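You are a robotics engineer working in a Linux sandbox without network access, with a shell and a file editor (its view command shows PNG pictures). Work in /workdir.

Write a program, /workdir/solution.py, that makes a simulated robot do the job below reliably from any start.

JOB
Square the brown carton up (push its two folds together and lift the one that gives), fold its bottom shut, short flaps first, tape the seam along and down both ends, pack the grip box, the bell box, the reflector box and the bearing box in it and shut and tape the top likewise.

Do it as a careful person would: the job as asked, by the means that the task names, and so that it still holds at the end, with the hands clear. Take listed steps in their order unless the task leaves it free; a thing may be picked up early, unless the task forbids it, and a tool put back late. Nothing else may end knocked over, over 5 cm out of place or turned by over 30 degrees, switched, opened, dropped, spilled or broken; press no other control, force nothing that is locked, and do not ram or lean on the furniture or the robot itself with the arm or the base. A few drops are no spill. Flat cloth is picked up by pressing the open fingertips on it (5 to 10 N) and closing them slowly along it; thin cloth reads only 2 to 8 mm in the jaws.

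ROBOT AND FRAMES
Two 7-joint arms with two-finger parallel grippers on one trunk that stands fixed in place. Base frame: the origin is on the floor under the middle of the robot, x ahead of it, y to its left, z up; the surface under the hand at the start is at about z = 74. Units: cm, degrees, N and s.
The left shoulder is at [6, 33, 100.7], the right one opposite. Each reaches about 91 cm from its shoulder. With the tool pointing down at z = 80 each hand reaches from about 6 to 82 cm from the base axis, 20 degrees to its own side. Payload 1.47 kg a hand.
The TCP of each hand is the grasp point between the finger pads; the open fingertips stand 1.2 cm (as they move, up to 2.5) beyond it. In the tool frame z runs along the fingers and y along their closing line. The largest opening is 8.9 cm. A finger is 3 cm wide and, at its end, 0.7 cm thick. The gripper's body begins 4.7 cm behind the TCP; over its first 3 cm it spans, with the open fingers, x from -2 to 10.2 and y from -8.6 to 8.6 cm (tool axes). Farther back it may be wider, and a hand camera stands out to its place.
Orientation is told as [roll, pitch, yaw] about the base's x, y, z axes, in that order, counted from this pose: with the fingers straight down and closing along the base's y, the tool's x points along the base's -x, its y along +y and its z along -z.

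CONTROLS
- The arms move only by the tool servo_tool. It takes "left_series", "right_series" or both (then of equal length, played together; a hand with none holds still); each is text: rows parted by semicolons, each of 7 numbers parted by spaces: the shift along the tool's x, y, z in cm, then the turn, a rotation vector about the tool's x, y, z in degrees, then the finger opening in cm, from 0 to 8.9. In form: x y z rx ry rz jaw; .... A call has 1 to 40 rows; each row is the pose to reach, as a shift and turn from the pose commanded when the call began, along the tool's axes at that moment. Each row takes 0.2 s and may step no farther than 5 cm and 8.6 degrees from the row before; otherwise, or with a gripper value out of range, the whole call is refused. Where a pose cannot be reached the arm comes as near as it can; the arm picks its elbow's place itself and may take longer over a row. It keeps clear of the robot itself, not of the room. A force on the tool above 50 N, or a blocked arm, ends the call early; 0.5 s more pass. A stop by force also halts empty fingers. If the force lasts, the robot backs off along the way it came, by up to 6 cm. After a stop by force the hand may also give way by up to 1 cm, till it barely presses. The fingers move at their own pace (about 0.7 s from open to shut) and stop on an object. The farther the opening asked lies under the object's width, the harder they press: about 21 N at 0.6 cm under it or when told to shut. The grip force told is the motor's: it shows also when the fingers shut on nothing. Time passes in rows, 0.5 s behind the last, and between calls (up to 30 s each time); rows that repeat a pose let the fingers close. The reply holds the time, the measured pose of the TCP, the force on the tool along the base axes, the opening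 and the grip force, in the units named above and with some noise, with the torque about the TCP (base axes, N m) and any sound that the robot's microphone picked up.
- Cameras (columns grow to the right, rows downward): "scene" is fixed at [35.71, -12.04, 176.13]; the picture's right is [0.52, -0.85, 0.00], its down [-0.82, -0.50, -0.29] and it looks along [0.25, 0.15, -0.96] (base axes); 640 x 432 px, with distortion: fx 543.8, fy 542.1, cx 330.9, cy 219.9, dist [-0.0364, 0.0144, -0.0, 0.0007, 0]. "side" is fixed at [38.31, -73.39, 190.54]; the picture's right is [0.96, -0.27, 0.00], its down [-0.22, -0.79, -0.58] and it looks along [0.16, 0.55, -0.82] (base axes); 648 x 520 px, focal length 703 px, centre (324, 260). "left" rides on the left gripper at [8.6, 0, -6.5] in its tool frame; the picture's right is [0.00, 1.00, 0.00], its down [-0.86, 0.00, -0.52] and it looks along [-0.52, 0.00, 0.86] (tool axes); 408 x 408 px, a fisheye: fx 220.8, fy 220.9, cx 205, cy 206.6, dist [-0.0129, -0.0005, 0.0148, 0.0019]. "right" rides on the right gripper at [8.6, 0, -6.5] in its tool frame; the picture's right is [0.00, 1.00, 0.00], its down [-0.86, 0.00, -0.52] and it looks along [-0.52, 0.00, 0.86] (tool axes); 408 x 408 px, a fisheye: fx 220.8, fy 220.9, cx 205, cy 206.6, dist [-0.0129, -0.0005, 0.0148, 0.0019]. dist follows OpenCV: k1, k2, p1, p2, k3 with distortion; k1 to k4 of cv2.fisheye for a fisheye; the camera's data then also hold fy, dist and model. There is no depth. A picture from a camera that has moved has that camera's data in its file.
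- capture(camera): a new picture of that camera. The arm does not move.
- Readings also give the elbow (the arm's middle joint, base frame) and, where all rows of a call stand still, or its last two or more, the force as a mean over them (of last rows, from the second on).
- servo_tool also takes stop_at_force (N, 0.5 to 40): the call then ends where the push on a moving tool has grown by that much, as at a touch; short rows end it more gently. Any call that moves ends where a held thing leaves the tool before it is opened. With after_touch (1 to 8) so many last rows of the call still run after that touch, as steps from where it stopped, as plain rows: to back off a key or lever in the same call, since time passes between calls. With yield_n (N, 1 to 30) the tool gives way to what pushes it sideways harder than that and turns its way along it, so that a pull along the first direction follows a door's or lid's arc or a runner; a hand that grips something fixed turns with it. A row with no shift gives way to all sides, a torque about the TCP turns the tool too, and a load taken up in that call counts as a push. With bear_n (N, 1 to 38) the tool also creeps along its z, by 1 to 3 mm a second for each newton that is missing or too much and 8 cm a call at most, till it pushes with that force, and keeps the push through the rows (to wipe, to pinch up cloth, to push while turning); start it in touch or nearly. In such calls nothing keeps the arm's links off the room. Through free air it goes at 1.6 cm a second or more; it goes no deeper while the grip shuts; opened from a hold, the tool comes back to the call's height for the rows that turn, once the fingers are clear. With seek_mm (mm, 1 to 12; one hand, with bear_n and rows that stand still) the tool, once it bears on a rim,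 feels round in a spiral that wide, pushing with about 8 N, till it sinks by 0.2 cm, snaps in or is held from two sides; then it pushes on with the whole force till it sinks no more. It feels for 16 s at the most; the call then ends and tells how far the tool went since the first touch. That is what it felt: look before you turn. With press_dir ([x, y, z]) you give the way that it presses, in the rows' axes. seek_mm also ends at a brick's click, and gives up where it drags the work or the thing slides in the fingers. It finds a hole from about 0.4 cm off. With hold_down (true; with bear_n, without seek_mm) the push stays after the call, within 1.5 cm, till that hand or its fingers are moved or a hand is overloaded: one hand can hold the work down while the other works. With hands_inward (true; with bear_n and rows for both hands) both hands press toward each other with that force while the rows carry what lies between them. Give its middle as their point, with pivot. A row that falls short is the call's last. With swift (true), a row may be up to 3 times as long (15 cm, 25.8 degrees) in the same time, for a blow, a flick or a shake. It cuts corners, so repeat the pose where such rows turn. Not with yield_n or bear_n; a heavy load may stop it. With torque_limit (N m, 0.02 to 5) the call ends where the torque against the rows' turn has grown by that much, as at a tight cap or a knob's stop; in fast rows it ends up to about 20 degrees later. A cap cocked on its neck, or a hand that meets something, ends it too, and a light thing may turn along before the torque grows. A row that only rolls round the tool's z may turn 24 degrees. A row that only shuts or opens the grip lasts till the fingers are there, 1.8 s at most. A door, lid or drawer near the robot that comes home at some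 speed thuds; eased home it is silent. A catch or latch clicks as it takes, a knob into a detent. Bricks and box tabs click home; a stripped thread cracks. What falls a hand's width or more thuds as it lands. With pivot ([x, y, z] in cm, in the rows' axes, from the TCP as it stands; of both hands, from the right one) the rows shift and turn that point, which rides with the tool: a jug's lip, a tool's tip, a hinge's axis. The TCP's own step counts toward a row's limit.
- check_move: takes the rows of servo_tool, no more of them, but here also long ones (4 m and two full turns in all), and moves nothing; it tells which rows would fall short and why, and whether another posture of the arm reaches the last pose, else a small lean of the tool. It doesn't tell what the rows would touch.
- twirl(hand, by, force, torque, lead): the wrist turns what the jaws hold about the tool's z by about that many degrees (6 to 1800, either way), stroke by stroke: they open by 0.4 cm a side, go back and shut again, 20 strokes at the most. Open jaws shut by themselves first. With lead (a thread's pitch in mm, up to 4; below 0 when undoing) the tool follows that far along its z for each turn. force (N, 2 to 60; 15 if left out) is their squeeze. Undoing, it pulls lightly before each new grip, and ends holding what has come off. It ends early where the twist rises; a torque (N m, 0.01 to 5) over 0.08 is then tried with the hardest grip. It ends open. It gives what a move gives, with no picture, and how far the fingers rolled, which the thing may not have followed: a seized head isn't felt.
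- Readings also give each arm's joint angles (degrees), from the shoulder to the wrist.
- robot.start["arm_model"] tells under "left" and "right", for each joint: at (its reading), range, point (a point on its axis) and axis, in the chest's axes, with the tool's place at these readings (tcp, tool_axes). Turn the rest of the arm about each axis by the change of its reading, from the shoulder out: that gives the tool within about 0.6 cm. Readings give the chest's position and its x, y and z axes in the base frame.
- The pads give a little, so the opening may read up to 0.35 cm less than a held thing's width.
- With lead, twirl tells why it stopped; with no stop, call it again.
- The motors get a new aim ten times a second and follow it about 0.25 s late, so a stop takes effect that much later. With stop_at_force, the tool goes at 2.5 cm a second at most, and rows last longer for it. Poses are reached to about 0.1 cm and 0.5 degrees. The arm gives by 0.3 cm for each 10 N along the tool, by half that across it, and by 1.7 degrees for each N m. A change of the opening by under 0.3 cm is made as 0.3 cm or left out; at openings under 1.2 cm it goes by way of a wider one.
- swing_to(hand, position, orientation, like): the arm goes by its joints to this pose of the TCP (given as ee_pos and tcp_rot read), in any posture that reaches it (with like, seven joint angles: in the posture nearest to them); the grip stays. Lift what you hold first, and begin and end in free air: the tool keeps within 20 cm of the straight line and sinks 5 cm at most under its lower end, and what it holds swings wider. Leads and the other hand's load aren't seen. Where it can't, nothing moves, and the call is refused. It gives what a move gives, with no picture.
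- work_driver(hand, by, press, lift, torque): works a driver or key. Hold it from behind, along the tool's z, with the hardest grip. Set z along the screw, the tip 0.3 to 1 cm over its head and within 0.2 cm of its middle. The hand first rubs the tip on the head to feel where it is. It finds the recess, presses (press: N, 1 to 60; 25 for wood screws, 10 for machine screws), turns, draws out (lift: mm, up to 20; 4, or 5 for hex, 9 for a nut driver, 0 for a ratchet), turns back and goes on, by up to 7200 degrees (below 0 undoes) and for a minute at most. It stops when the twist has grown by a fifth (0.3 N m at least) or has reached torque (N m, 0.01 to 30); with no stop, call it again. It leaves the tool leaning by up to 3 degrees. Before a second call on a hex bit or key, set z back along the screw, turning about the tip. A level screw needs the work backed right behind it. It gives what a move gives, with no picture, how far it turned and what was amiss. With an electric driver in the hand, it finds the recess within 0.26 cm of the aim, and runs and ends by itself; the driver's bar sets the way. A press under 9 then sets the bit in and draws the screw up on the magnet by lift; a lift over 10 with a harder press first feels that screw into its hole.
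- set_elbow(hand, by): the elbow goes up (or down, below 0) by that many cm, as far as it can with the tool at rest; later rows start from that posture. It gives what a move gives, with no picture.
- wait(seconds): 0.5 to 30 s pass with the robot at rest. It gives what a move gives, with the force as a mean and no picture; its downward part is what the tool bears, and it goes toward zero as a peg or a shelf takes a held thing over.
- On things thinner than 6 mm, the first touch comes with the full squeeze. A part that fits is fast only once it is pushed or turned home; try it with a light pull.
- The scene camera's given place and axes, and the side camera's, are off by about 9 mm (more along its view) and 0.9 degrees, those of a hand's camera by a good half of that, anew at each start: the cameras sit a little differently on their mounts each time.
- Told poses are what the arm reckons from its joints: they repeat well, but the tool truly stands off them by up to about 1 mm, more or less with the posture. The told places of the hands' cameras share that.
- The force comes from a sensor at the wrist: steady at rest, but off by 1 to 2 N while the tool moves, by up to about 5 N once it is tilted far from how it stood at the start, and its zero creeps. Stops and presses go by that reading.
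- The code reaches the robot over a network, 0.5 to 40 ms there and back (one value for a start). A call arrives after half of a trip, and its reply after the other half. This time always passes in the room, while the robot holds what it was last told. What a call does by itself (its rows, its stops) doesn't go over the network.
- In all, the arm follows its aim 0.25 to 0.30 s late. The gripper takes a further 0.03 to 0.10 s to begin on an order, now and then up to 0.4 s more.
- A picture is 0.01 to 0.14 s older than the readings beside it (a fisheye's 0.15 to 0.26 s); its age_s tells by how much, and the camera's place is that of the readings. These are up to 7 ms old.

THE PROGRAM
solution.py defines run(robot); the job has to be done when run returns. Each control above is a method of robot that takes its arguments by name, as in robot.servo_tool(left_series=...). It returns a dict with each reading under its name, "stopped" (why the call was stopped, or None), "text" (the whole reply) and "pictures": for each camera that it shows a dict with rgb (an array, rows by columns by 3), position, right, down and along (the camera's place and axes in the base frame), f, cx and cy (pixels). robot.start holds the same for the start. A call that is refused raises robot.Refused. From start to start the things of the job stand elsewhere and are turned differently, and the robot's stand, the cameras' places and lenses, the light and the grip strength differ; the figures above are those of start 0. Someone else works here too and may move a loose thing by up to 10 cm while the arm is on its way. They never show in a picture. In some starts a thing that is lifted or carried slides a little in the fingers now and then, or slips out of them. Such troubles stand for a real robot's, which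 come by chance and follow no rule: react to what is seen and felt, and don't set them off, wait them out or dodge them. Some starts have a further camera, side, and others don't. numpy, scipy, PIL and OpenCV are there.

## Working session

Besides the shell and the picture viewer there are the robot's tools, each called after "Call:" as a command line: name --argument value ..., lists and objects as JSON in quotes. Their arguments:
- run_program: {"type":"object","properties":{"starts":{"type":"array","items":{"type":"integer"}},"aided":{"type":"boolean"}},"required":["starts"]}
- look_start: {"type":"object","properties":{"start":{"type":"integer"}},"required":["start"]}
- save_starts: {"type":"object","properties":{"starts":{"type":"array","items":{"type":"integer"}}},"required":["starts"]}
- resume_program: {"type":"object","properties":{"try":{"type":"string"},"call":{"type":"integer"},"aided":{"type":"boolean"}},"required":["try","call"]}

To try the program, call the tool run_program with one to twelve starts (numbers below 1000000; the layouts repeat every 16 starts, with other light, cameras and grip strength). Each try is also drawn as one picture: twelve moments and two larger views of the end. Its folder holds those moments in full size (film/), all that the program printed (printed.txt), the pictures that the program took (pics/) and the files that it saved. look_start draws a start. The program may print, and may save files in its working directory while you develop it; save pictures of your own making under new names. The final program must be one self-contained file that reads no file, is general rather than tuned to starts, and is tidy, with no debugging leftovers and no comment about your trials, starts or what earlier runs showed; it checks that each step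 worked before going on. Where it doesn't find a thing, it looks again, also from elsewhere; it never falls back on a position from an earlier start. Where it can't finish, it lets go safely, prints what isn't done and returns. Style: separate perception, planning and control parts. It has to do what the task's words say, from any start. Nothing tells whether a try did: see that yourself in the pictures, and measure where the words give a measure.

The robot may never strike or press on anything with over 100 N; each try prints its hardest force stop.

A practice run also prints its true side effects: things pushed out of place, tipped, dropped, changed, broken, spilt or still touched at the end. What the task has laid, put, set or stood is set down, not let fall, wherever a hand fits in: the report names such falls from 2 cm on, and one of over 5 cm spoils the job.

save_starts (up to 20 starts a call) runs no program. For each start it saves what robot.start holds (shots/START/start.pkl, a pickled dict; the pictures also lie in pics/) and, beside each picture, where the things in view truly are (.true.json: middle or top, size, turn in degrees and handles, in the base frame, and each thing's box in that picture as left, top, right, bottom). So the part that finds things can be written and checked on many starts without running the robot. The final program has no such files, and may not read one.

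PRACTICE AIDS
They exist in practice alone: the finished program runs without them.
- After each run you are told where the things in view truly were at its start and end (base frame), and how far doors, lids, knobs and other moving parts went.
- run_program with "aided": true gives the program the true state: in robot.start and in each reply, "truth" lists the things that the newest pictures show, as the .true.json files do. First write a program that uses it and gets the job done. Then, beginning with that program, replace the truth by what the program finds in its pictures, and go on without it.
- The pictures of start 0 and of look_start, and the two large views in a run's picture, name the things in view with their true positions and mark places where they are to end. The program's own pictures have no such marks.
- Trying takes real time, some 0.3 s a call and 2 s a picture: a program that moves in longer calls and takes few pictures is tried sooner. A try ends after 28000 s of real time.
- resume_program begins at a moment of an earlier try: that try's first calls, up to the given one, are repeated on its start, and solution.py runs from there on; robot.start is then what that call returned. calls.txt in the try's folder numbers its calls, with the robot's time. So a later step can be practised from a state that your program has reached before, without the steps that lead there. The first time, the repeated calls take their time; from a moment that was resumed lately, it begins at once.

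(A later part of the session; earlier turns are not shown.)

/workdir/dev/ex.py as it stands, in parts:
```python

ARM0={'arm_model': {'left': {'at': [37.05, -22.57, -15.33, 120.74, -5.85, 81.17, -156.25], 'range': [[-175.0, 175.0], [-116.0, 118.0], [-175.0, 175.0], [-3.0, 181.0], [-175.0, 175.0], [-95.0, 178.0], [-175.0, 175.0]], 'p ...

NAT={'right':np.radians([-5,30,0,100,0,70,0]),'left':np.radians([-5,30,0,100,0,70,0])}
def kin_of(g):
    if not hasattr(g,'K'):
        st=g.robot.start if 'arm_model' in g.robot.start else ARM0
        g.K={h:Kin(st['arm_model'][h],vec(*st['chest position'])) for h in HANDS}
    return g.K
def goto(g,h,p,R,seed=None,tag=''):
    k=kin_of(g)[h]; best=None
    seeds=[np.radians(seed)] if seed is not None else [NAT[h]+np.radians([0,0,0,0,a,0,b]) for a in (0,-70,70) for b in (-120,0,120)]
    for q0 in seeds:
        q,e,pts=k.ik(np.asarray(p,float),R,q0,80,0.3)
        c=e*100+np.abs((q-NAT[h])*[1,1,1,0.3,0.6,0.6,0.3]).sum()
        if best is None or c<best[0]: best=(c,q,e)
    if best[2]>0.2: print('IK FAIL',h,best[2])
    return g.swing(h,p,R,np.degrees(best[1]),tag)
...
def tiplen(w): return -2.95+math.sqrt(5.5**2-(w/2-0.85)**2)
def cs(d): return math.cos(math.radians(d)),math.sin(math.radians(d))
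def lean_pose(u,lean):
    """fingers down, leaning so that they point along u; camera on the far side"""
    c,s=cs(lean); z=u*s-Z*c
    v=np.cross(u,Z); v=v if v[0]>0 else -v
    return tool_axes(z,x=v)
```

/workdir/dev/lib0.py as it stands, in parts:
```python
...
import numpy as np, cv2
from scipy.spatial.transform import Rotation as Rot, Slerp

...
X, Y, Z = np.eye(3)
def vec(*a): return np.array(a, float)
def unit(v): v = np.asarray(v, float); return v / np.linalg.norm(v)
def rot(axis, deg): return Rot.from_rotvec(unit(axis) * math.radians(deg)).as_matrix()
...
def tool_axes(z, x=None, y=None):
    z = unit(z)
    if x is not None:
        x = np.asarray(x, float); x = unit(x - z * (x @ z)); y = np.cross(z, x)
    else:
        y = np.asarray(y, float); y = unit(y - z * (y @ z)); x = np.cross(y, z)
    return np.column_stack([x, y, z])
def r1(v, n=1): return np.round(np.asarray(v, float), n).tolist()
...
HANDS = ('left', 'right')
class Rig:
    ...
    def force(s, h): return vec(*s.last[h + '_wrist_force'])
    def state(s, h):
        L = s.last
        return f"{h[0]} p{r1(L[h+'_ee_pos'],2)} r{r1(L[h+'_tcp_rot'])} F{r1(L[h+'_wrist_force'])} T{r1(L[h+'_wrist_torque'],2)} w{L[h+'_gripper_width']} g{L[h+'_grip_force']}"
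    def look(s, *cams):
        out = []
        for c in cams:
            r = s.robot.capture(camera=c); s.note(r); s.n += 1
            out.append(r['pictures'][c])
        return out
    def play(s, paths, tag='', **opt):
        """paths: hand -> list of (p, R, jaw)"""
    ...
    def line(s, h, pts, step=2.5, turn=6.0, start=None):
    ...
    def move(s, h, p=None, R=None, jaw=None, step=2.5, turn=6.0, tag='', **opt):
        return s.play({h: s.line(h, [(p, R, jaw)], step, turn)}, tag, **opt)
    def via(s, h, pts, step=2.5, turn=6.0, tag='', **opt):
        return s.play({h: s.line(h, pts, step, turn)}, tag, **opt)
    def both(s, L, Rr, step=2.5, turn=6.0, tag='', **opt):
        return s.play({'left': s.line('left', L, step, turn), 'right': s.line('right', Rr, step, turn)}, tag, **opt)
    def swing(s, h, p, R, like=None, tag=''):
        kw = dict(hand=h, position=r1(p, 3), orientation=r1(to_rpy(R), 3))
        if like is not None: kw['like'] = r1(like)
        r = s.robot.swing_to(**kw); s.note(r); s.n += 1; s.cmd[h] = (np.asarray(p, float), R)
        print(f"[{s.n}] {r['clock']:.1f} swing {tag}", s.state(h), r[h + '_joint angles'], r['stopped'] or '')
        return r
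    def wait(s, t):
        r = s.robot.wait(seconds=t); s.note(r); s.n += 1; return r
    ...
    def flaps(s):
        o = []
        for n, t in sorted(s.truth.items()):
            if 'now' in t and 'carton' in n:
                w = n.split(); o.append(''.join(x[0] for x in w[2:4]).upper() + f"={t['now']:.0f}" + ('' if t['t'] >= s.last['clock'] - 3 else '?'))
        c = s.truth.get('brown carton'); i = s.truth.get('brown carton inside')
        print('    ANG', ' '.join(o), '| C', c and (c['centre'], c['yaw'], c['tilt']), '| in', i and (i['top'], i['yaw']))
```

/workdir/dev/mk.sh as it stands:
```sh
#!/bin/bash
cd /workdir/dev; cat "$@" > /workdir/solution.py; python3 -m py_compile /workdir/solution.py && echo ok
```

Call:
run_program --starts '[14]' --aided true

```text
start 14: the program ran to its end; ended at 46 s after 29 calls; force stops 0; side effects: none; picture: runs/014_start14/film.png
truly, at the start (base frame, cm): grip box middle [65.0, 16.5, 75.9], turned -90.0 degrees; brown carton inside top [54.2, -13.0, 81.3], turned -90.0 degrees; bell box middle [52.0, 16.5, 76.4], turned -90.0 degrees; reflector box middle [52.0, 7.2, 75.7], turned -90.0 degrees; bearing box middle [64.5, 7.2, 75.9], turned -90.0 degrees; brown carton front bottom flap middle [50.1, -13.0, 74.2], turned to 0.0 degrees (shut 90.0, open 0.0); brown carton left bottom flap middle [50.5, -10.0, 74.8], turned to 0.0 degrees (shut 90.0, open 0.0); brown carton back bottom flap middle [50.1, -27.0, 75.1], turned to 0.0 degrees (shut 90.0, open 0.0); brown carton left wall middle [58.5, -10.0, 74.8], turned to 2.0 degrees (shut 90.0, open 0.0); brown carton right bottom flap middle [50.5, -30.0, 74.4], turned to -0.0 degrees (shut 90.0, open 0.0); brown carton back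 wall middle [58.5, -27.0, 75.1], turned to 178.0 degrees (shut 90.0, open 0.0); brown carton right wall middle [58.5, -30.0, 74.4], turned to 2.0 degrees (shut 90.0, open 0.0); brown carton left top flap middle [66.4, -10.0, 74.8], turned to 0.0 degrees (shut 90.0, open 0.0); brown carton front top flap middle [66.8, -13.0, 74.2], turned to 0.0 degrees (shut 90.0, open 0.0); brown carton back top flap middle [66.8, -27.0, 75.1], turned to 0.0 degrees (shut 90.0, open 0.0); black spares tray middle [59.5, 12.0, 74.7], turned -90.0 degrees
truly, at the end (base frame, cm): grip box middle [65.0, 16.5, 75.9], turned -90.0 degrees; brown carton inside top [54.3, -23.4, 81.3], turned -90.0 degrees; bell box middle [52.0, 16.5, 76.4], turned -90.0 degrees; reflector box middle [52.0, 7.2, 75.7], turned -90.0 degrees; bearing box middle [64.5, 7.2, 75.9], turned -90.0 degrees; brown carton left wall middle [58.5, -19.4, 78.0], turned to 29.6 degrees (shut 90.0, open 0.0); brown carton left top flap middle [66.5, -19.4, 78.0], turned to 0.0 degrees (shut 90.0, open 0.0); brown carton left bottom flap middle [50.5, -19.3, 78.0], turned to 0.0 degrees (shut 90.0, open 0.0); brown carton front top flap middle [66.8, -23.4, 74.2], turned to 0.4 degrees (shut 90.0, open 0.0); brown carton front bottom flap middle [50.1, -23.4, 74.2], turned to 0.1 degrees (shut 90.0, open 0.0); red tape gun middle [60.5, -52.9, 76.9], turned 0.0 degrees; brown carton right wall middle [58.4, -39.6, 77.7], turned to 29.6 degrees (shut 90.0, open 0.0); brown carton back wall middle [58.4, -35.5, 81.5], turned to 150.4 degrees (shut 90.0, open 0.0); brown carton right top flap middle [66.4, -39.6, 77.7], turned to -0.0 degrees (shut 90.0, open 0.0); brown carton right bottom flap middle [50.4, -39.5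, 77.7], turned to -0.0 degrees (shut 90.0, open 0.0); brown carton back top flap middle [66.8, -35.5, 81.5], turned to 0.0 degrees (shut 90.0, open 0.0)
truly, parts that move: brown carton front bottom flap turns from 90 (shut) to 0 (open) degrees: 0 at the start, 0 to 0.1 on the way, 0.1 at the end; brown carton left bottom flap turns from 90 (shut) to 0 (open) degrees: 0 at the start, 0 to 0 on the way, 0 at the end; brown carton back bottom flap turns from 90 (shut) to 0 (open) degrees: 0 at the start, 0 to 0 on the way, 0 at the end; brown carton left wall turns from 90 (shut) to 0 (open) degrees: 2 at the start, 2 to 100.3 on the way, 29.6 at the end; brown carton right bottom flap turns from 90 (shut) to 0 (open) degrees: -0 at the start, -0 to -0 on the way, -0 at the end; brown carton back wall turns from 90 (shut) to 0 (open) degrees: 178 at the start, 79.7 to 178 on the way, 150.4 at the end; brown carton right wall turns from 90 (shut) to 0 (open) degrees: 2 at the start, 2 to 100.3 on the way, 29.6 at the end; brown carton left top flap turns from 90 (shut) to 0 (open) degrees: 0 at the start, 0 to 0 on the way, 0 at the end
[2] 5.9 swing  l p[58.48, -1.01, 90.67] r[4.1, 0.1, 180.0] F[0.0, -0.4, 0.6] T[0.06, 0.0, 0.01] w0.0 g15.5 [29.0, 31.5, 3.7, 84.4, 1.7, 62.0, 31.3] 
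[3] 9.3 swing  r p[58.49, -39.03, 90.64] r[-4.1, 0.1, 179.8] F[0.1, 0.3, 0.2] T[-0.05, 0.01, 0.01] w0.0 g11.1 [-6.6, 14.8, -1.5, 108.5, 5.2, 57.3, -10.7] 
l[0.0, 3.2, 0.5] r[0.1, -3.2, -0.3]
pre 0.3 l[-0.6, 6.4, 1.9] r[-0.3, -6.4, -0.4] LW=2 in=[54.4, -12.7, 81.4],-90.0
   wait l[-0.6, 6.4, 1.8] r[-0.1, -6.4, -0.2]
pre 0.6 l[-1.1, 9.9, 2.8] r[0.4, -9.7, -0.2] LW=2 in=[54.4, -12.7, 81.4],-90.0
   wait l[-1.0, 10.0, 2.9] r[0.1, -9.6, -0.2]
pre 0.9 l[-0.9, 13.7, 3.6] r[0.1, -13.2, 0.0] LW=2 in=[54.5, -12.6, 81.4],-91.0
   wait l[-0.9, 13.6, 3.6] r[0.0, -13.2, -0.1]
pre 1.2 l[-1.9, 17.6, 5.1] r[0.1, -16.6, 0.2] LW=2 in=[54.5, -12.6, 81.4],-91.0
   wait l[-1.7, 17.4, 5.1] r[0.1, -16.6, 0.1]
arc 5 1.2 l[-1.1, 17.1, 4.6] r[0.0, -16.8, 0.3] LW=2 in=[54.6, -12.4, 81.6],-91.0
arc 8 1.2 l[-0.1, 16.5, 3.9] r[-0.7, -15.7, 0.6] LW=2 in=[54.6, -12.3, 81.8],-91.0
arc 15 0.5 l[1.5, 9.8, 1.9] r[-0.4, -8.2, 0.8] LW=2 in=[54.5, -12.1, 82.2],-91.0
arc 25 0.2 l[0.1, 9.2, 2.0] r[-0.2, -6.8, 0.8] LW=2 in=[54.5, -12.0, 82.8],-91.0
arc 45 0.1 l[0.2, 17.8, 1.6] r[0.1, -14.3, 4.2] LW=2 in=[54.7, -12.1, 83.8],-91.0
arc 70 0 l[-0.1, 4.1, -1.5] r[-0.1, -2.9, 2.8] LW=69 in=[54.3, -19.9, 81.5],-90.0
arc 100 0 l[0.0, 2.9, -1.4] r[0.0, -1.2, 5.9] LW=100 in=[54.4, -24.1, 81.4],-90.0
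back 80 l[0.1, 0.1, 0.1] r[1.4, -1.2, 4.4] LW=81 in=[54.3, -24.0, 81.3],-90.0
back 60 l[0.4, 0.9, 1.0] r[0.8, -2.1, 3.4] LW=59 in=[54.3, -23.5, 81.3],-90.0
back 45 l[0.0, 0.7, 1.2] r[-0.4, -1.4, 1.4] LW=43 in=[54.2, -23.4, 81.3],-90.0
back 30 l[0.0, 0.4, 0.6] r[0.1, 0.5, 0.4] LW=30 in=[54.2, -23.3, 81.3],-90.0
    ANG BB=0 BT=0 BW=150 FB=0 FT=0 LB=0 LT=0 LW=30 RB=-0 RT=-0 RW=30 | C ([58.5, -23.4, 74.2], -90.0, 0) | in ([54.3, -23.4, 81.3], -90.0)
```

```bash
cd /workdir/dev; cat >> ex.py <<'E'
def ang(g):
    t=g.truth; c=t.get('brown carton inside')
    return f"LW={t['brown carton left wall']['now']:.0f} in={c and c['top']},{c and c['yaw']}"
def fr(g): return ' '.join(h[0]+str(r1(g.force(h))) for h in HANDS)
def stopper(A,u,phi,pre=0,up=0):
    lean=np.interp(phi,[0,30,95],[4,4,45])
    R=lean_pose(-u,lean); c,s=cs(lean)
    near=A+u*(0.35*cs(min(phi,90))[1]-pre)+Z*(0.12+1.3*s+up)
    return near+0.65*(u*c-Z*s)-2.48*R[:,2],R,0
E
cat > e8.py <<'E'
def run(robot):
    g = Rig(robot); g.verbose=False
    g.look('side','scene')
    A=vec(58.5,-13.4,74); u=Y.copy(); W=5.0
    def cradle(phi,down=0.0,side=0.0):
        beta=np.interp(phi,[30,100,150],[25,25,8]); cb,sb=cs(beta); c,s=cs(phi)
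        R=lean_pose(u,beta)
        K=A-20*u+14*(-c*u+s*Z)+0.7*Z-0.35*s*u
        a=W/cb if phi<90-beta else W*cb+W*sb/s*c
        if phi>110: a=max(a,3.0)
        P=K+(a+side)*u-down*Z
        return P-W/2*(u*cb+Z*sb)-tiplen(W)*R[:,2],R,W
    g.via('left',[stopper(A,u,30)],step=1)
    g.via('right',[cradle(30,-4,-2),cradle(30,0,-1)],step=1.5)
    prev=30
    def go(a,down,both=True):
        nonlocal prev
        ks=np.linspace(prev,a,max(3,int(abs(a-prev)/4)))[1:]; prev=a
        P={'right':g.line('right',[cradle(p,down) for p in ks])}
        if both: P['left']=g.line('left',[stopper(A,u,p) for p in ks])
        g.play(P); print('arc',a,fr(g),ang(g),g.last['right_gripper_width'])
    go(35,0); go(50,0); go(70,0.1); go(85,0.3); go(95,0.5)
    p,R=g.cmd['left']; g.via('left',[(p-3*R[:,2]+u,),(p+vec(0,10,18),)],step=2); print(fr(g),ang(g))
    go(110,0.5,False); go(130,0.3,False); go(150,0.2,False); go(165,0,False)
    g.look('side'); g.wait(1); print(fr(g),ang(g))
    for a in (150,135,120,105,90): go(a,-0.2,False)
    g.move('right',g.cmd['right'][0]+vec(0,-5,6)); g.look('side'); g.flaps()
    g.wait(20); g.look('side'); g.flaps()
E
./mk.sh lib0.py kin.py ex.py e8.py; tail -3 ../runs/014_start14/calls.txt
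```

```text
ok
27 44.2 s servo_tool
28 45.6 s servo_tool
29 45.6 s capture
```

Call:
resume_program --try "014_start14" --call 29 --aided true

```text
start 14: the program ran to its end; ended at 94 s after 27 calls; force stops 1, the hardest at 54 N; side effects: none; picture: runs/015_start14/film.png
truly, at the start (base frame, cm): grip box middle [65.0, 16.5, 75.9], turned -90.0 degrees; brown carton inside top [54.2, -13.0, 81.3], turned -90.0 degrees; bell box middle [52.0, 16.5, 76.4], turned -90.0 degrees; reflector box middle [52.0, 7.2, 75.7], turned -90.0 degrees; bearing box middle [64.5, 7.2, 75.9], turned -90.0 degrees; brown carton front bottom flap middle [50.1, -13.0, 74.2], turned to 0.0 degrees (shut 90.0, open 0.0); brown carton left bottom flap middle [50.5, -10.0, 74.8], turned to 0.0 degrees (shut 90.0, open 0.0); brown carton back bottom flap middle [50.1, -27.0, 75.1], turned to 0.0 degrees (shut 90.0, open 0.0); brown carton left wall middle [58.5, -10.0, 74.8], turned to 2.0 degrees (shut 90.0, open 0.0); brown carton right bottom flap middle [50.5, -30.0, 74.4], turned to -0.0 degrees (shut 90.0, open 0.0); brown carton back wall middle [58.5, -27.0, 75.1], turned to 178.0 degrees (shut 90.0, open 0.0); brown carton right wall middle [58.5, -30.0, 74.4], turned to 2.0 degrees (shut 90.0, open 0.0); brown carton left top flap middle [66.4, -10.0, 74.8], turned to 0.0 degrees (shut 90.0, open 0.0); brown carton front top flap middle [66.8, -13.0, 74.2], turned to 0.0 degrees (shut 90.0, open 0.0); brown carton back top flap middle [66.8, -27.0, 75.1], turned to 0.0 degrees (shut 90.0, open 0.0); black spares tray middle [59.5, 12.0, 74.7], turned -90.0 degrees
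truly, at the end (base frame, cm): brown carton middle [58.5, -21.5, 74.2], turned -90.0 degrees; grip box middle [65.0, 16.5, 75.9], turned -90.0 degrees; brown carton inside top [54.3, -21.4, 81.3], turned -90.0 degrees; bell box middle [52.0, 16.5, 76.4], turned -90.0 degrees; reflector box middle [52.0, 7.2, 75.7], turned -90.0 degrees; bearing box middle [64.5, 7.2, 75.9], turned -90.0 degrees; brown carton right wall middle [58.5, -31.6, 81.4], turned to 90.2 degrees (shut 90.0, open 0.0); brown carton left wall middle [58.5, -11.2, 81.4], turned to 90.2 degrees (shut 90.0, open 0.0); brown carton right top flap middle [66.5, -31.6, 81.4], turned to -0.0 degrees (shut 90.0, open 0.0); brown carton right bottom flap middle [50.5, -31.6, 81.4], turned to -0.0 degrees (shut 90.0, open 0.0); brown carton back wall middle [58.5, -21.4, 88.5], turned to 89.8 degrees (shut 90.0, open 0.0); brown carton left bottom flap middle [50.6, -11.2, 81.4], turned to 0.0 degrees (shut 90.0, open 0.0); brown carton left top flap middle [66.5, -11.3, 81.4], turned to 0.0 degrees (shut 90.0, open 0.0); brown carton back top flap middle [66.9, -21.4, 88.5], turned to 0.0 degrees (shut 90.0, open 0.0); brown carton back bottom flap middle [50.1, -21.3, 88.5], turned to 0.0 degrees (shut 90.0, open 0.0); black spares tray middle [59.5, 12.0, 74.7], turned -90.0 degrees
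truly, parts that move: brown carton front bottom flap turns from 90 (shut) to 0 (open) degrees: 0 at the start, 0 to 0.2 on the way, 0.2 at the end; brown carton left bottom flap turns from 90 (shut) to 0 (open) degrees: 0 at the start, 0 to 0 on the way, 0 at the end; brown carton back bottom flap turns from 90 (shut) to 0 (open) degrees: 0 at the start, 0 to 0 on the way, 0 at the end; brown carton left wall turns from 90 (shut) to 0 (open) degrees: 2 at the start, 2 to 135.1 on the way, 90.2 at the end; brown carton right bottom flap turns from 90 (shut) to 0 (open) degrees: -0 at the start, -0 to -0 on the way, -0 at the end; brown carton back wall turns from 90 (shut) to 0 (open) degrees: 178 at the start, 45 to 178 on the way, 89.8 at the end; brown carton right wall turns from 90 (shut) to 0 (open) degrees: 2 at the start, 2 to 135.1 on the way, 90.2 at the end; brown carton left top flap turns from 90 (shut) to 0 (open) degrees: 0 at the start, 0 to 0 on the way, 0 at the end
arc 35 l[0.3, 0.8, -0.3] r[-0.3, -0.1, 1.1] LW=36 in=[54.2, -23.2, 81.3],-90.0 4.99
arc 50 l[-0.1, 0.0, -0.3] r[-0.1, 0.8, 0.4] LW=50 in=[54.3, -23.2, 81.3],-90.0 4.99
arc 70 l[0.4, 1.3, 0.9] r[-0.2, 0.2, 0.4] LW=69 in=[54.3, -23.0, 81.4],-90.0 4.99
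arc 85 l[0.5, 1.5, 0.0] r[0.0, -0.9, 2.4] LW=83 in=[54.3, -23.1, 81.3],-90.0 5.13
arc 95 l[0.2, 3.4, -1.5] r[-1.3, -1.2, 6.9] LW=93 in=[54.3, -23.2, 81.4],-90.0 5.24
l[0.2, 0.1, -0.1] r[-0.6, -0.3, 6.7] LW=93 in=[54.3, -23.2, 81.3],-90.0
arc 110 l[-0.1, 0.0, -0.1] r[0.3, 1.3, 7.0] LW=108 in=[54.3, -23.2, 81.3],-90.0 5.24
arc 130 l[0.0, -0.1, 0.0] r[0.7, 1.7, 2.9] LW=130 in=[54.3, -23.5, 81.3],-90.0 5.04
arc 150 l[0.0, 0.2, 0.1] r[-5.7, -9.6, 36.5] LW=135 in=[55.0, -22.6, 81.3],-90.0 6.16
arc 165 l[0.2, 0.0, -0.2] r[-2.3, -0.3, 9.1] LW=135 in=[55.2, -22.0, 81.3],-90.0 5.32
l[0.1, 0.0, -0.1] r[-3.3, -0.7, 10.3] LW=135 in=[55.2, -22.0, 81.3],-90.0
arc 150 l[0.2, -0.1, 0.0] r[0.2, -4.0, 10.5] LW=135 in=[54.5, -20.9, 81.3],-91.0 7.96
arc 135 l[0.1, -0.1, -0.2] r[-0.1, 0.1, 0.7] LW=133 in=[54.3, -21.4, 81.3],-90.0 4.95
arc 120 l[0.2, 0.0, -0.1] r[0.2, 1.2, 0.9] LW=117 in=[54.3, -21.4, 81.3],-90.0 4.95
arc 105 l[0.1, 0.1, -0.1] r[-0.3, 1.0, 0.5] LW=100 in=[54.3, -21.4, 81.3],-90.0 4.95
arc 90 l[0.0, 0.0, 0.0] r[-0.1, 1.3, 0.4] LW=90 in=[54.3, -21.4, 81.3],-90.0 4.95
    ANG BB=0 BT=0 BW=90 FB=0? FT=0 LB=0 LT=0 LW=90 RB=-0 RT=-0 RW=90 | C ([58.5, -21.5, 74.2], -90.0, 0) | in ([54.3, -21.4, 81.3], -90.0)
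    ANG BB=0 BT=0 BW=90 FB=0? FT=0? LB=0 LT=0 LW=90 RB=-0 RT=-0 RW=90 | C ([58.5, -21.5, 74.2], -90.0, 0) | in ([54.3, -21.4, 81.3], -90.0)
```

```bash
cd /workdir/dev
cat >> ex.py <<'E'
LOC={'right wall':(-10,-7,0),'back wall':(-10,7,0),'left wall':(10,7,0)}
for nm,sv in (('bottom',-1),('top',1)):
    LOC[f'left {nm} flap']=(10.15,0,4.45*sv); LOC[f'right {nm} flap']=(-10.15,0,4.45*sv)
    LOC[f'front {nm} flap']=(0,-7.15,4.85*sv); LOC[f'back {nm} flap']=(0,7.15,4.85*sv)
def true_pose(g,look=('scene','side')):
    """centre, U (to left wall), W (to back wall), V (to top)"""
    g.look(*look); P=[];Q=[]
    for k,l in LOC.items():
        t=g.truth.get('brown carton '+k)
        if t and t['t']>=g.last['clock']-0.01: P.append(l); Q.append(t['pivot'])
    P=np.array(P,float);Q=np.array(Q,float)
    r,e=Rot.align_vectors(Q-Q.mean(0),P-P.mean(0)); M=r.as_matrix()
    c=Q.mean(0)-M@P.mean(0)
    print('  pose',r1(c,2),'U',r1(M[:,0],2),'V',r1(M[:,2],2),'n',len(P),'e %.2f'%e)
    return c,M[:,0],M[:,1],M[:,2]
def palm(P,n,d,tilt,W,cam=1):
    """open fingertips on a wall at P (outward normal n); hand leans by tilt toward in-plane direction d"""
    c,s=cs(tilt); z=-(n*c+d*s); x=cam*(d*c-n*s)
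    R=tool_axes(z,x=x)
    edge=1.5*np.sign(s)*cam if abs(tilt)>1e-6 else 0
    return P-tiplen(W)*R[:,2]-edge*R[:,0],R,W
E
cat > e9.py <<'E'
def run(robot):
    g = Rig(robot); g.verbose=False
    c,U,Wd,V=true_pose(g)
    U=unit(U*[1,1,0]); V=np.cross(U,Z)
    W=5.0; T=45
    def pair(c,Q,gap,az=-55):
        out={}
        d=Q@(Z*cs(az)[0]+V*cs(az)[1])
        for h,sg in (('left',1),('right',-1)):
            n=Q@U*sg
            out[h]=palm(c+n*(10.35+gap),n,d,T,W)
        return out
    def play(seq,**o): g.play({h:g.line(h,[q[h] for q in seq]) for h in HANDS},**o)
    I=np.eye(3)
    g.both([(None,None,W)],[(None,None,W)])
    q=pair(c+10*Z,I,4)
    for h in HANDS: goto(g,h,*q[h][:2])
    play([pair(c,I,2)]); g.look('scene','side')
    g.both([pair(c,I,0)['left']],[pair(c,I,0)['right']],step=0.4); print(fr(g))
    g.both([pair(c,I,-0.5)['left']],[pair(c,I,-0.5)['right']],step=0.2); print(fr(g))
    seq=[]
    c1=vec(54,-19,86.3)
    for s in np.linspace(0,1,19)[1:]:
        a=90*s; Q=rot(U,a); ca,sa=cs(a)
        low=7.35*ca+11.85*sa
        p=c+(c1-c)*s; p[2]=74+low+1.2
        seq.append(pair(p,Q,-0.5))
    play([pair(c+1.2*Z,I,-0.5)]+seq); print(fr(g),g.last['left_joint angles'],g.last['right_joint angles'])
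    true_pose(g); g.flaps()
    g.both([pair(p-1.2*Z,Q,-0.5)['left']],[pair(p-1.2*Z,Q,-0.5)['right']],step=0.2); print(fr(g))
    g.both([pair(p-1.2*Z,Q,2)['left']],[pair(p-1.2*Z,Q,2)['right']],step=0.5); print(fr(g))
    play([pair(p+8*Z,Q,10)])
    true_pose(g); g.flaps()
E
./mk.sh lib0.py kin.py ex.py e9.py; tail -1 ../runs/015_start14/calls.txt
```

```text
ok
56 93.8 s capture
```

Call:
resume_program --try "015_start14" --call 56 --aided true

```text
start 14: the program ran to its end; ended at 111 s after 18 calls; force stops 1, the hardest at 54 N; side effects: none; picture: runs/016_start14/film.png
truly, at the start (base frame, cm): grip box middle [65.0, 16.5, 75.9], turned -90.0 degrees; brown carton inside top [54.2, -13.0, 81.3], turned -90.0 degrees; bell box middle [52.0, 16.5, 76.4], turned -90.0 degrees; reflector box middle [52.0, 7.2, 75.7], turned -90.0 degrees; bearing box middle [64.5, 7.2, 75.9], turned -90.0 degrees; brown carton front bottom flap middle [50.1, -13.0, 74.2], turned to 0.0 degrees (shut 90.0, open 0.0); brown carton left bottom flap middle [50.5, -10.0, 74.8], turned to 0.0 degrees (shut 90.0, open 0.0); brown carton back bottom flap middle [50.1, -27.0, 75.1], turned to 0.0 degrees (shut 90.0, open 0.0); brown carton left wall middle [58.5, -10.0, 74.8], turned to 2.0 degrees (shut 90.0, open 0.0); brown carton right bottom flap middle [50.5, -30.0, 74.4], turned to -0.0 degrees (shut 90.0, open 0.0); brown carton back wall middle [58.5, -27.0, 75.1], turned to 178.0 degrees (shut 90.0, open 0.0); brown carton right wall middle [58.5, -30.0, 74.4], turned to 2.0 degrees (shut 90.0, open 0.0); brown carton left top flap middle [66.4, -10.0, 74.8], turned to 0.0 degrees (shut 90.0, open 0.0); brown carton front top flap middle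 [66.8, -13.0, 74.2], turned to 0.0 degrees (shut 90.0, open 0.0); brown carton back top flap middle [66.8, -27.0, 75.1], turned to 0.0 degrees (shut 90.0, open 0.0); black spares tray middle [59.5, 12.0, 74.7], turned -90.0 degrees
truly, at the end (base frame, cm): brown carton middle [53.2, -20.1, 74.2], turned -88.0 degrees; grip box middle [65.0, 16.5, 75.9], turned -90.0 degrees; brown carton inside top [49.0, -20.3, 81.3], turned -88.0 degrees; bell box middle [52.0, 16.5, 76.4], turned -90.0 degrees; reflector box middle [52.0, 7.2, 75.7], turned -90.0 degrees; bearing box middle [64.5, 7.2, 75.9], turned -90.0 degrees; brown carton right wall middle [53.6, -30.4, 81.4], turned to 88.7 degrees (shut 90.0, open 0.0); brown carton right top flap middle [61.6, -30.1, 81.3], turned to -0.0 degrees (shut 90.0, open 0.0); brown carton left wall middle [52.8, -10.1, 81.4], turned to 88.7 degrees (shut 90.0, open 0.0); brown carton left top flap middle [60.8, -9.8, 81.4], turned to 0.0 degrees (shut 90.0, open 0.0); brown carton right bottom flap middle [45.6, -30.8, 81.3], turned to -0.0 degrees (shut 90.0, open 0.0); brown carton left bottom flap middle [44.8, -10.4, 81.4], turned to 0.0 degrees (shut 90.0, open 0.0); brown carton back wall middle [53.2, -20.4, 88.5], turned to 91.3 degrees (shut 90.0, open 0.0); brown carton back top flap middle [61.6, -20.1, 88.5], turned to 0.0 degrees (shut 90.0, open 0.0); brown carton back bottom flap middle [44.8, -20.8, 88.5], turned to 0.1 degrees (shut 90.0, open 0.0); brown carton front top flap middle [61.6, -19.8, 74.2], turned to 1.1 degrees (shut 90.0, open 0.0)
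truly, parts that move: brown carton front bottom flap turns from 90 (shut) to 0 (open) degrees: 0 at the start, 0 to 0.2 on the way, 0.2 at the end; brown carton left bottom flap turns from 90 (shut) to 0 (open) degrees: 0 at the start, 0 to 0 on the way, 0 at the end; brown carton back bottom flap turns from 90 (shut) to 0 (open) degrees: 0 at the start, 0 to 0.1 on the way, 0.1 at the end; brown carton left wall turns from 90 (shut) to 0 (open) degrees: 2 at the start, 2 to 135.1 on the way, 88.7 at the end; brown carton right bottom flap turns from 90 (shut) to 0 (open) degrees: -0 at the start, -0 to -0 on the way, -0 at the end; brown carton back wall turns from 90 (shut) to 0 (open) degrees: 178 at the start, 45 to 178 on the way, 91.3 at the end; brown carton right wall turns from 90 (shut) to 0 (open) degrees: 2 at the start, 2 to 135.1 on the way, 88.7 at the end; brown carton left top flap turns from 90 (shut) to 0 (open) degrees: 0 at the start, 0 to 0 on the way, 0 at the end
  pose [58.51, -21.42, 81.37] U [0.0, 1.0, 0.0] V [1.0, -0.0, 0.0] n 9 e 0.19
[4] 97.7 swing  l p[58.08, -4.42, 91.66] r[-63.6, 24.0, 50.5] F[0.3, 0.0, 0.2] T[0.01, 0.04, -0.02] w4.99 g0.1 [20.8, 31.3, 3.2, 124.5, -35.7, -44.4, -49.9] 
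[5] 102.2 swing  r p[57.99, -38.47, 91.7] r[63.8, 23.7, -50.9] F[-0.7, 1.8, 0.2] T[-0.06, -0.06, -0.24] w4.95 g0.1 [-22.4, 12.5, -4.8, 128.0, 84.1, 64.8, 159.7] 
l[0.0, 0.3, 0.0] r[-1.1, 1.0, 0.1]
l[-0.6, 6.3, 0.8] r[-0.6, -4.4, -0.1]
l[0.0, 5.2, -0.6] r[-0.7, -3.4, -0.5] [5.4, 38.9, 22.0, 114.3, -54.2, -24.5, -27.9] [-3.8, 16.6, -16.3, 127.6, 80.5, 59.9, 175.3]
  pose [57.63, -20.85, 85.88] U [0.0, 1.0, 0.02] V [0.95, 0.01, -0.3] n 10 e 0.25
    ANG BB=0 BT=0 BW=89 FB=0 LB=0 LT=0 LW=91 RB=-0 RT=-0 RW=91 | C ([55.5, -20.8, 79.0], -90.0, 18) | in ([53.6, -21.0, 87.1], -90.0)
l[0.0, 5.5, -0.4] r[-0.5, -4.0, -0.3]
l[0.0, 3.5, -0.5] r[-0.5, -1.1, 0.0]
  pose [53.19, -20.28, 81.35] U [-0.04, 1.0, 0.01] V [1.0, 0.04, -0.0] n 10 e 0.27
    ANG BB=0 BT=0 BW=91 FB=0 FT=1 LB=0 LT=0 LW=89 RB=-0 RT=-0 RW=89 | C ([53.2, -20.1, 74.2], -88.0, 0) | in ([49.0, -20.3, 81.3], -88.0)
```

```bash
cd /workdir; cat runs/016_start14/calls.txt | tail -18; python3 dev/mont.py 16 side 0:4 2 1
```

```text
57 93.9 s capture
58 93.9 s capture
59 95.1 s servo_tool
60 97.7 s swing_to
61 102.2 s swing_to
62 104.0 s servo_tool
63 104.0 s capture
64 104.1 s capture
65 105.8 s servo_tool
66 107.0 s servo_tool
67 108.6 s servo_tool
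68 108.6 s capture
69 108.7 s capture
70 109.5 s servo_tool
71 110.2 s servo_tool
72 111.2 s servo_tool
73 111.2 s capture
74 111.3 s capture
['073_side.png', '075_side.png', '082_side.png', '087_side.png'] (1040, 1296, 3)
```

View /tmp/m.png

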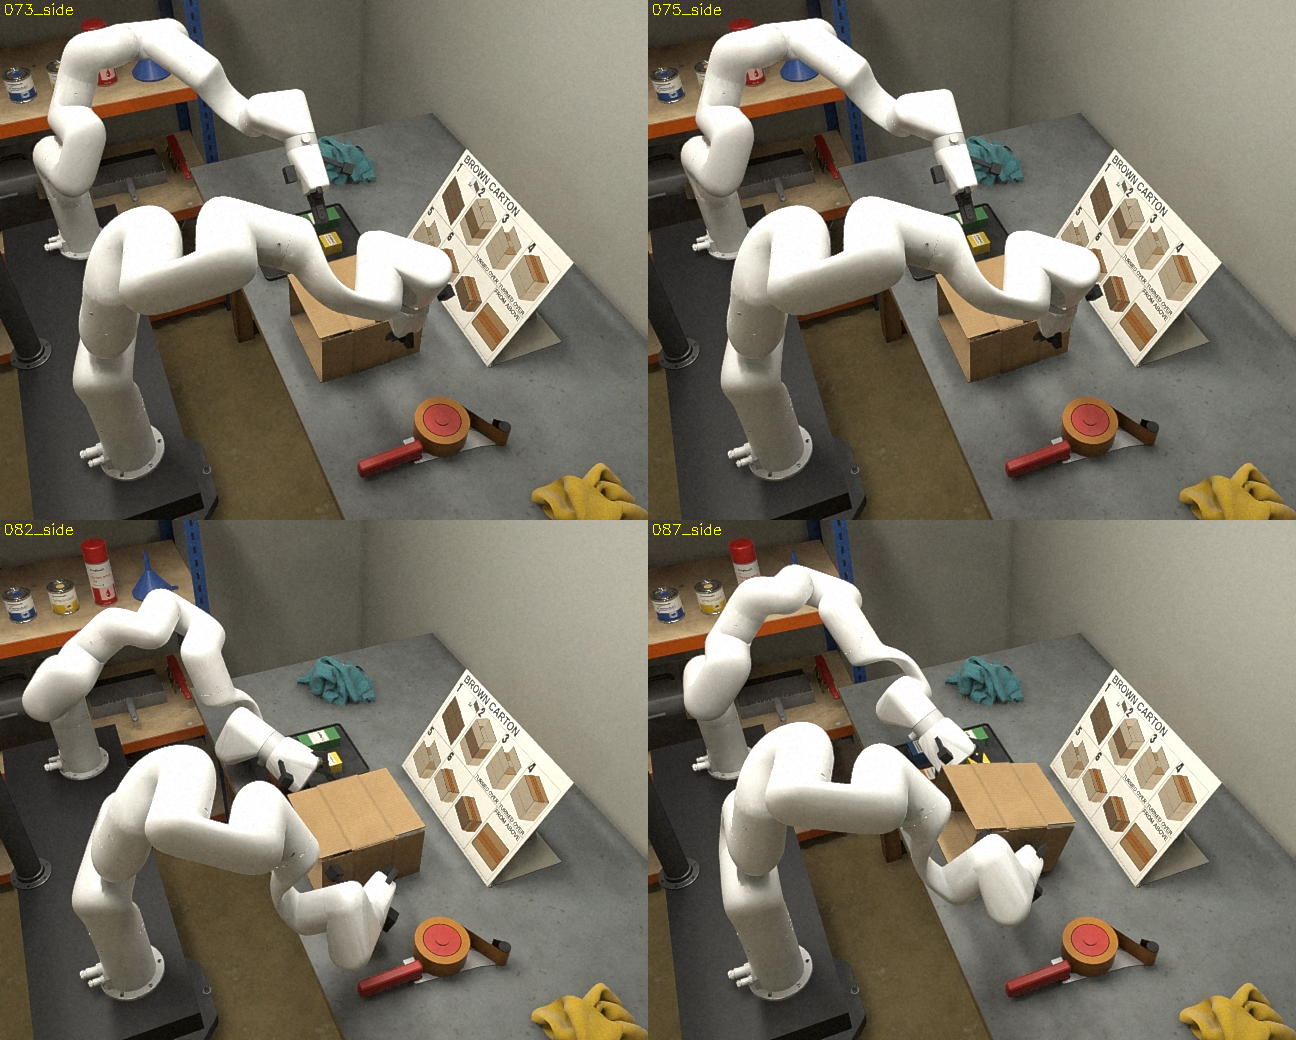

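```bash
cd /workdir/dev; cat > kin.py <<'E'

class ArmModel:
    """Kinematics of one arm, used to pick a posture that lasts through a whole path."""

    REST = np.radians([0, 25, 0, 105, 0, 70, 0])

    def __init__(self, model, chest, chest_axes):
        frame = np.array(chest_axes, float).T
        self.zero = np.radians(model['at'])
        self.low, self.high = np.radians(model['range']).T
        self.points = np.array(model['point']) @ frame.T + chest
        self.axes = np.array([unit(frame @ a) for a in model['axis']])
        self.tcp = frame @ model['tcp'] + chest
        u, _, v = np.linalg.svd(frame @ np.array(model['tool_axes']).T)
        self.tool = u @ v
        self.skew = np.array([np.cross(np.eye(3), a) for a in self.axes])

    def forward(self, q):
        """Tool place, tool axes, joint points and joint axes for each row of joint angles."""
        turn = np.tile(np.eye(3), (len(q), 1, 1))
        shift = np.zeros((len(q), 3))
        points, axes = [], []
        for i in range(7):
            points.append(turn @ self.points[i] + shift)
            axes.append(turn @ self.axes[i])
            d = (q[:, i] - self.zero[i])[:, None, None]
            turn = turn @ (np.eye(3) + np.sin(d) * self.skew[i] + (1 - np.cos(d)) * (self.skew[i] @ self.skew[i]))
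            shift = points[-1] - turn @ self.points[i]
        return turn @ self.tcp + shift, turn @ self.tool, np.stack(points, 1), np.stack(axes, 1)

    def solve(self, q, p, R, steps, settle=0.0):
        """Moves each row of joint angles toward the pose; gives the rows and what they miss by (cm)."""
        for step in range(steps + 1):
            tcp, tool, points, axes = self.forward(q)
            miss = np.hstack([(p - tcp) / 30, Rotation.from_matrix(R @ tool.transpose(0, 2, 1)).as_rotvec()])
            if step == steps:
                return q, 30 * np.linalg.norm(miss, axis=1)
            jac = np.concatenate([np.cross(axes, tcp[:, None] - points) / 30, axes], 2).transpose(0, 2, 1)
            inverse = jac.transpose(0, 2, 1) @ np.linalg.inv(jac @ jac.transpose(0, 2, 1) + 1e-3 * np.eye(6))
            wish = np.zeros_like(q)
            if step < steps - 4:
                wish[:, :3] = settle * (self.REST[:3] - q[:, :3]) * [0.3, 0.3, 1]
            dq = wish + (inverse @ (miss - (jac @ wish[..., None])[..., 0])[..., None])[..., 0]
            dq *= np.minimum(1, 0.35 / (np.abs(dq).max(1, keepdims=True) + 1e-9))
            q = np.clip(q + dq, self.low, self.high)

    def posture(self, poses, now=None):
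        """The joint angles for the first pose from which all poses are followed best, and their cost."""
        seeds = np.array([self.REST + np.radians([0, 0, 0, 0, a, b, c])
                          for a in (-120, -60, 0, 60, 120) for b in (0, -100) for c in (-120, 0, 120)])
        first, miss = self.solve(seeds, poses[0][0], poses[0][1], 40, 0.3)
        q, worst, room = first, miss, np.full(len(first), np.pi)
        for p, R, *_ in poses:
            q, miss = self.solve(q, p, R, 7, 0.1)
            worst = np.maximum(worst, miss)
            spare = np.minimum(q - self.low, self.high - q)
            spare[:, 3] -= 0.45
            room = np.minimum(room, spare.min(1))
        cost = 50 * np.maximum(worst - 0.1, 0) + 20 * np.maximum(0.45 - room, 0)
        cost += np.abs(first - self.REST) @ [0.6, 0.6, 0.8, 0, 0.3, 0.1, 0.05]
        if now is not None:
            cost += np.abs(first - np.radians(now)) @ [0, 0, 0, 0, 0.2, 0.1, 0.1]
        best = cost.argmin()
        self.debug = (np.degrees(first[best]).round(), np.degrees(q[best]).round(), round(worst[best], 2), round(np.degrees(room[best])))
        return np.degrees(first[best]), cost[best]
E
python3 - <<'E'
s=open('/workdir/dev/lib0.py').read()
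s=s.replace("import Rotation as Rot, Slerp","import Rotation, Rotation as Rot")
open('/workdir/dev/lib0.py','w').write(s)
s=open('/workdir/dev/ex.py').read()
a=s.index("NAT={"); b=s.index("ROLLER=")
s=s[:a]+'''def kin_of(g):
    if not hasattr(g,'K'):
        st=g.robot.start if 'arm_model' in g.robot.start else ARM0
        g.K={h:ArmModel(st['arm_model'][h],vec(*st['chest position']),np.eye(3)) for h in HANDS}
    return g.K
def goto(g,h,p,R,then=(),tag=''):
    k=kin_of(g)[h]
    poses=[(np.asarray(p,float),R)]
    if then: poses+=g.line(h,list(then),8,20,start=poses[0])
    q,c=k.posture(poses,g.last[h+'_joint angles'])
    if c>6: print('POSTURE',h,round(c,1),k.debug)
    return g.swing(h,p,R,q,tag)
'''+s[b:]
open('/workdir/dev/ex.py','w').write(s)
E
cat > /tmp/t1.py <<'E'
import sys,time
exec(open('/workdir/dev/lib0.py').read()+open('/workdir/dev/kin.py').read()+open('/workdir/dev/ex.py').read())
K={h:ArmModel(ARM0['arm_model'][h],vec(*ARM0['chest position']),np.eye(3)) for h in HANDS}
for c0 in (vec(50,-12,81.35),vec(58,-21,81.35),vec(62,-28,81.35)):
  for T,az in ((45,-55),(35,-45),(45,-30)):
    for cam in (1,-1):
        o=[]
        for h,sg in (('left',1),('right',-1)):
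            ps=[]
            for a in np.linspace(0,90,7):
                Q=rot(Y,a); n=Y*sg; d=Q@(Z*cs(az)[0]+X*cs(az)[1])
                ps.append(palm(c0+vec(-4*a/90,0,6*a/90)+n*10.35,n,d,T,5,cam))
            t=time.time(); q,c=K[h].posture(ps); o.append(f"{h[0]} {c:.1f} {K[h].debug}".replace('array','').replace(' ','').replace('.,',',').replace('np.float64',''))
        print(c0[:2],T,az,cam,*o)
print(time.time()-t)
E
python3 /tmp/t1.py
```

```text
[ 50. -12.] 45 -55 1 l5.1(([19,41,5,141,-26,-67,-68.]),([14,55,1,73,-127,-79,96.]),(0.0),14) r9.5(([-18,41,-5,141,-72,-70,-65.]),([-3,53,-12,81,-135,-93,74.]),(0.0),2)
[ 50. -12.] 45 -55 -1 l4.3(([20,19,11,138,154,43,-56.]),([11,24,8,111,54,71,92.]),(0.0),17) r7.7(([-8,12,-3,149,109,59,-44.]),([-7,22,-4,112,39,89,77.]),(0.0),6)
[ 50. -12.] 35 -45 1 l5.4(([10,44,5,133,-50,-61,-50.]),([12,58,0,78,-117,-82,93.]),(0.0),13) r71.9(([-79,79,68,116,175,-26,33.]),([-45,77,64,76,175,-83,121.]),(1.29),0)
[ 50. -12.] 35 -45 -1 l3.0(([19,21,6,135,130,47,-32.]),([11,28,4,113,65,78,91.]),(0.0),20) r4.8(([-11,18,-3,141,92,64,-27.]),([-10,28,-5,110,46,97,80.]),(0.0),14)
[ 50. -12.] 45 -30 1 l34.1(([-34,49,63,118,175,-0,87.]),([3,90,70,32,175,-93,145.]),(0.55),0) r228.7(([-6,10,-1,142,86,49,-175.]),([-8,38,-3,95,38,108,-85.]),(4.48),0)
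[ 50. -12.] 45 -30 -1 l1.5(([24,18,7,131,121,28,-6.]),([11,39,4,96,55,91,108.]),(0.0),25) r5.3(([-6,10,-2,142,86,49,-4.]),([-8,38,-3,95,38,108,95.]),(0.0),13)
[ 58. -21.] 45 -55 1 l1.0(([25,49,6,117,-23,-52,-62.]),([-20,69,69,86,-7,57,-45.]),(0.0),38) r5.6(([-94,77,70,137,-11,7,-151.]),([-40,44,31,85,18,94,-90.]),(0.0),18)
[ 58. -21.] 45 -55 -1 l3.6(([29,34,8,112,156,32,-53.]),([16,43,11,83,50,71,105.]),(0.0),19) r0.9(([-17,24,-5,130,96,62,-35.]),([-13,40,-7,83,37,102,77.]),(0.0),25)
[ 58. -21.] 35 -45 1 l207.5(([18,53,4,107,-51,-50,-36.]),([25,76,-19,43,-97,-90,110.]),(4.05),0) r449.5(([-68,83,68,86,175,-46,32.]),([-34,84,58,41,175,-91,115.]),(8.83),-2)
[ 58. -21.] 35 -45 -1 l1.2(([26,36,7,110,130,37,-25.]),([17,45,5,85,65,77,103.]),(0.0),45) r0.8(([-21,31,-3,120,81,69,-19.]),([-17,47,-7,79,43,110,83.]),(0.0),35)
[ 58. -21.] 45 -30 1 l1.3(([-6,50,38,114,-40,-17,-50.]),([-6,70,51,64,19,80,-43.]),(0.0),41) r8.9(([-62,32,48,125,52,37,-167.]),([-21,60,6,57,32,123,-77.]),(0.0),6)
[ 58. -21.] 45 -30 -1 l1.2(([30,34,7,106,111,20,8.]),([17,60,6,61,57,95,123.]),(0.0),38) r0.6(([-15,24,-3,122,73,56,3.]),([-16,60,-4,56,38,125,100.]),(0.0),33)
[ 62. -28.] 45 -55 1 l1.1(([30,56,5,99,-21,-42,-59.]),([2,71,56,58,3,65,-48.]),(0.0),36) r150.9(([-86,64,67,122,28,23,-175.]),([-31,56,14,57,23,110,-94.]),(2.89),0)
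[ 62. -28.] 45 -55 -1 l1.1(([30,56,6,99,-21,-41,121.]),([2,71,56,58,3,65,132.]),(0.0),32) r0.9(([-23,33,-6,116,88,66,-29.]),([-20,56,-8,56,37,115,79.]),(0.0),33)
[ 62. -28.] 35 -45 1 l1.4(([9,64,25,90,-54,-31,-43.]),([-6,77,64,66,5,59,-45.]),(0.0),36) r391.1(([-44,41,18,105,64,64,-175.]),([-27,65,1,48,40,121,-88.]),(7.71),0)
[ 62. -28.] 35 -45 -1 l1.4(([31,47,7,91,127,29,-18.]),([23,59,5,62,65,77,113.]),(0.0),39) r1.2(([-29,39,-1,104,73,73,-13.]),([-24,65,-6,47,44,123,90.]),(0.0),25)
[ 62. -28.] 45 -30 1 l132.7(([35,46,7,88,98,15,-156.]),([22,91,14,8,52,101,-36.]),(2.44),-15) r200.7(([-24,32,-1,108,65,61,-173.]),([-30,70,20,40,18,128,-72.]),(3.9),-3)
[ 62. -28.] 45 -30 -1 l133.5(([35,46,7,88,98,15,24.]),([22,91,14,7,51,101,145.]),(2.46),-15) r200.7(([-21,33,-5,108,67,63,7.]),([-30,70,21,40,18,128,108.]),(3.9),-3)
0.031792640686035156
```

```bash
cd /workdir/dev; cat > e9.py <<'E'
def run(robot):
    g = Rig(robot); g.verbose=False
    c,U,Wd,V=true_pose(g)
    U=unit(U*[1,1,0]); V=np.cross(U,Z)
    W=5.0; T=35
    def pair(c,Q,gap,az=-45):
        out={}
        d=Q@(Z*cs(az)[0]+V*cs(az)[1])
        for h,sg in (('left',1),('right',-1)):
            n=Q@U*sg
            out[h]=palm(c+n*(10.35+gap),n,d,T,W,-1)
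        return out
    def play(seq,step=2.5,**o): 
        r=g.play({h:g.line(h,[q[h] for q in seq],step) for h in HANDS},**o)
        if r['stopped'] or 'out of reach' in r['text']: print('!!',r['text'][:300])
    I=np.eye(3)
    seq=[]
    c1=vec(57,-20,86.3)
    for s in np.linspace(0,1,19)[1:]:
        a=90*s; Q=rot(U,a); ca,sa=cs(a)
        low=7.35*ca+11.85*sa
        p=c+(c1-c)*s; p[2]=74+low+1.2
        seq.append(pair(p,Q,-0.5))
    g.both([(None,None,W)],[(None,None,W)])
    q=pair(c+10*Z,I,4)
    for h in HANDS: goto(g,h,*q[h][:2],then=[pair(c,I,0)[h]]+[s[h] for s in seq[2::3]])
    play([pair(c,I,2)]); g.look('scene','side')
    play([pair(c,I,0)],0.4); print(fr(g))
    play([pair(c,I,-0.5)],0.2); print(fr(g))
    play([pair(c+1.2*Z,I,-0.5)]+seq); print(fr(g),g.last['left_joint angles'],g.last['right_joint angles'])
    true_pose(g); g.flaps()
    play([pair(p-1.2*Z,Q,-0.5)],0.2); print(fr(g))
    play([pair(p-1.2*Z,Q,2)],0.5); print(fr(g))
    play([pair(p+10*Z,Q,10)])
    c,U,Wd,V=true_pose(g); g.flaps()
    # turn by the near long flap
    U=unit(U*[1,1,0]); n=np.cross(Z,U)
    def pinch(c,a,up,jaw):
        Q=rot(Z,a); R=tool_axes(-Z,x=Q@U)
        return vec(c[0],c[1],0)+Q@n*7.18+Z*(96.3+up),R,jaw
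    c2=vec(57,-20,0); A=75
    path=[pinch(c+(c2-c)*s,A*s,0,0) for s in np.linspace(0,1,14)[1:]]
    goto(g,'right',*pinch(c,0,6,4)[:2],then=path[::3])
    g.via('right',[pinch(c,0,0,4)],step=1.5); g.move('right',jaw=0); print(g.state('right'))
    g.via('right',path); print(g.state('right'))
    g.move('right',jaw=4); g.via('right',[pinch(c2,A,6,4)])
    true_pose(g); g.flaps()
E
./mk.sh lib0.py kin.py ex.py e9.py
```

```text
ok
```

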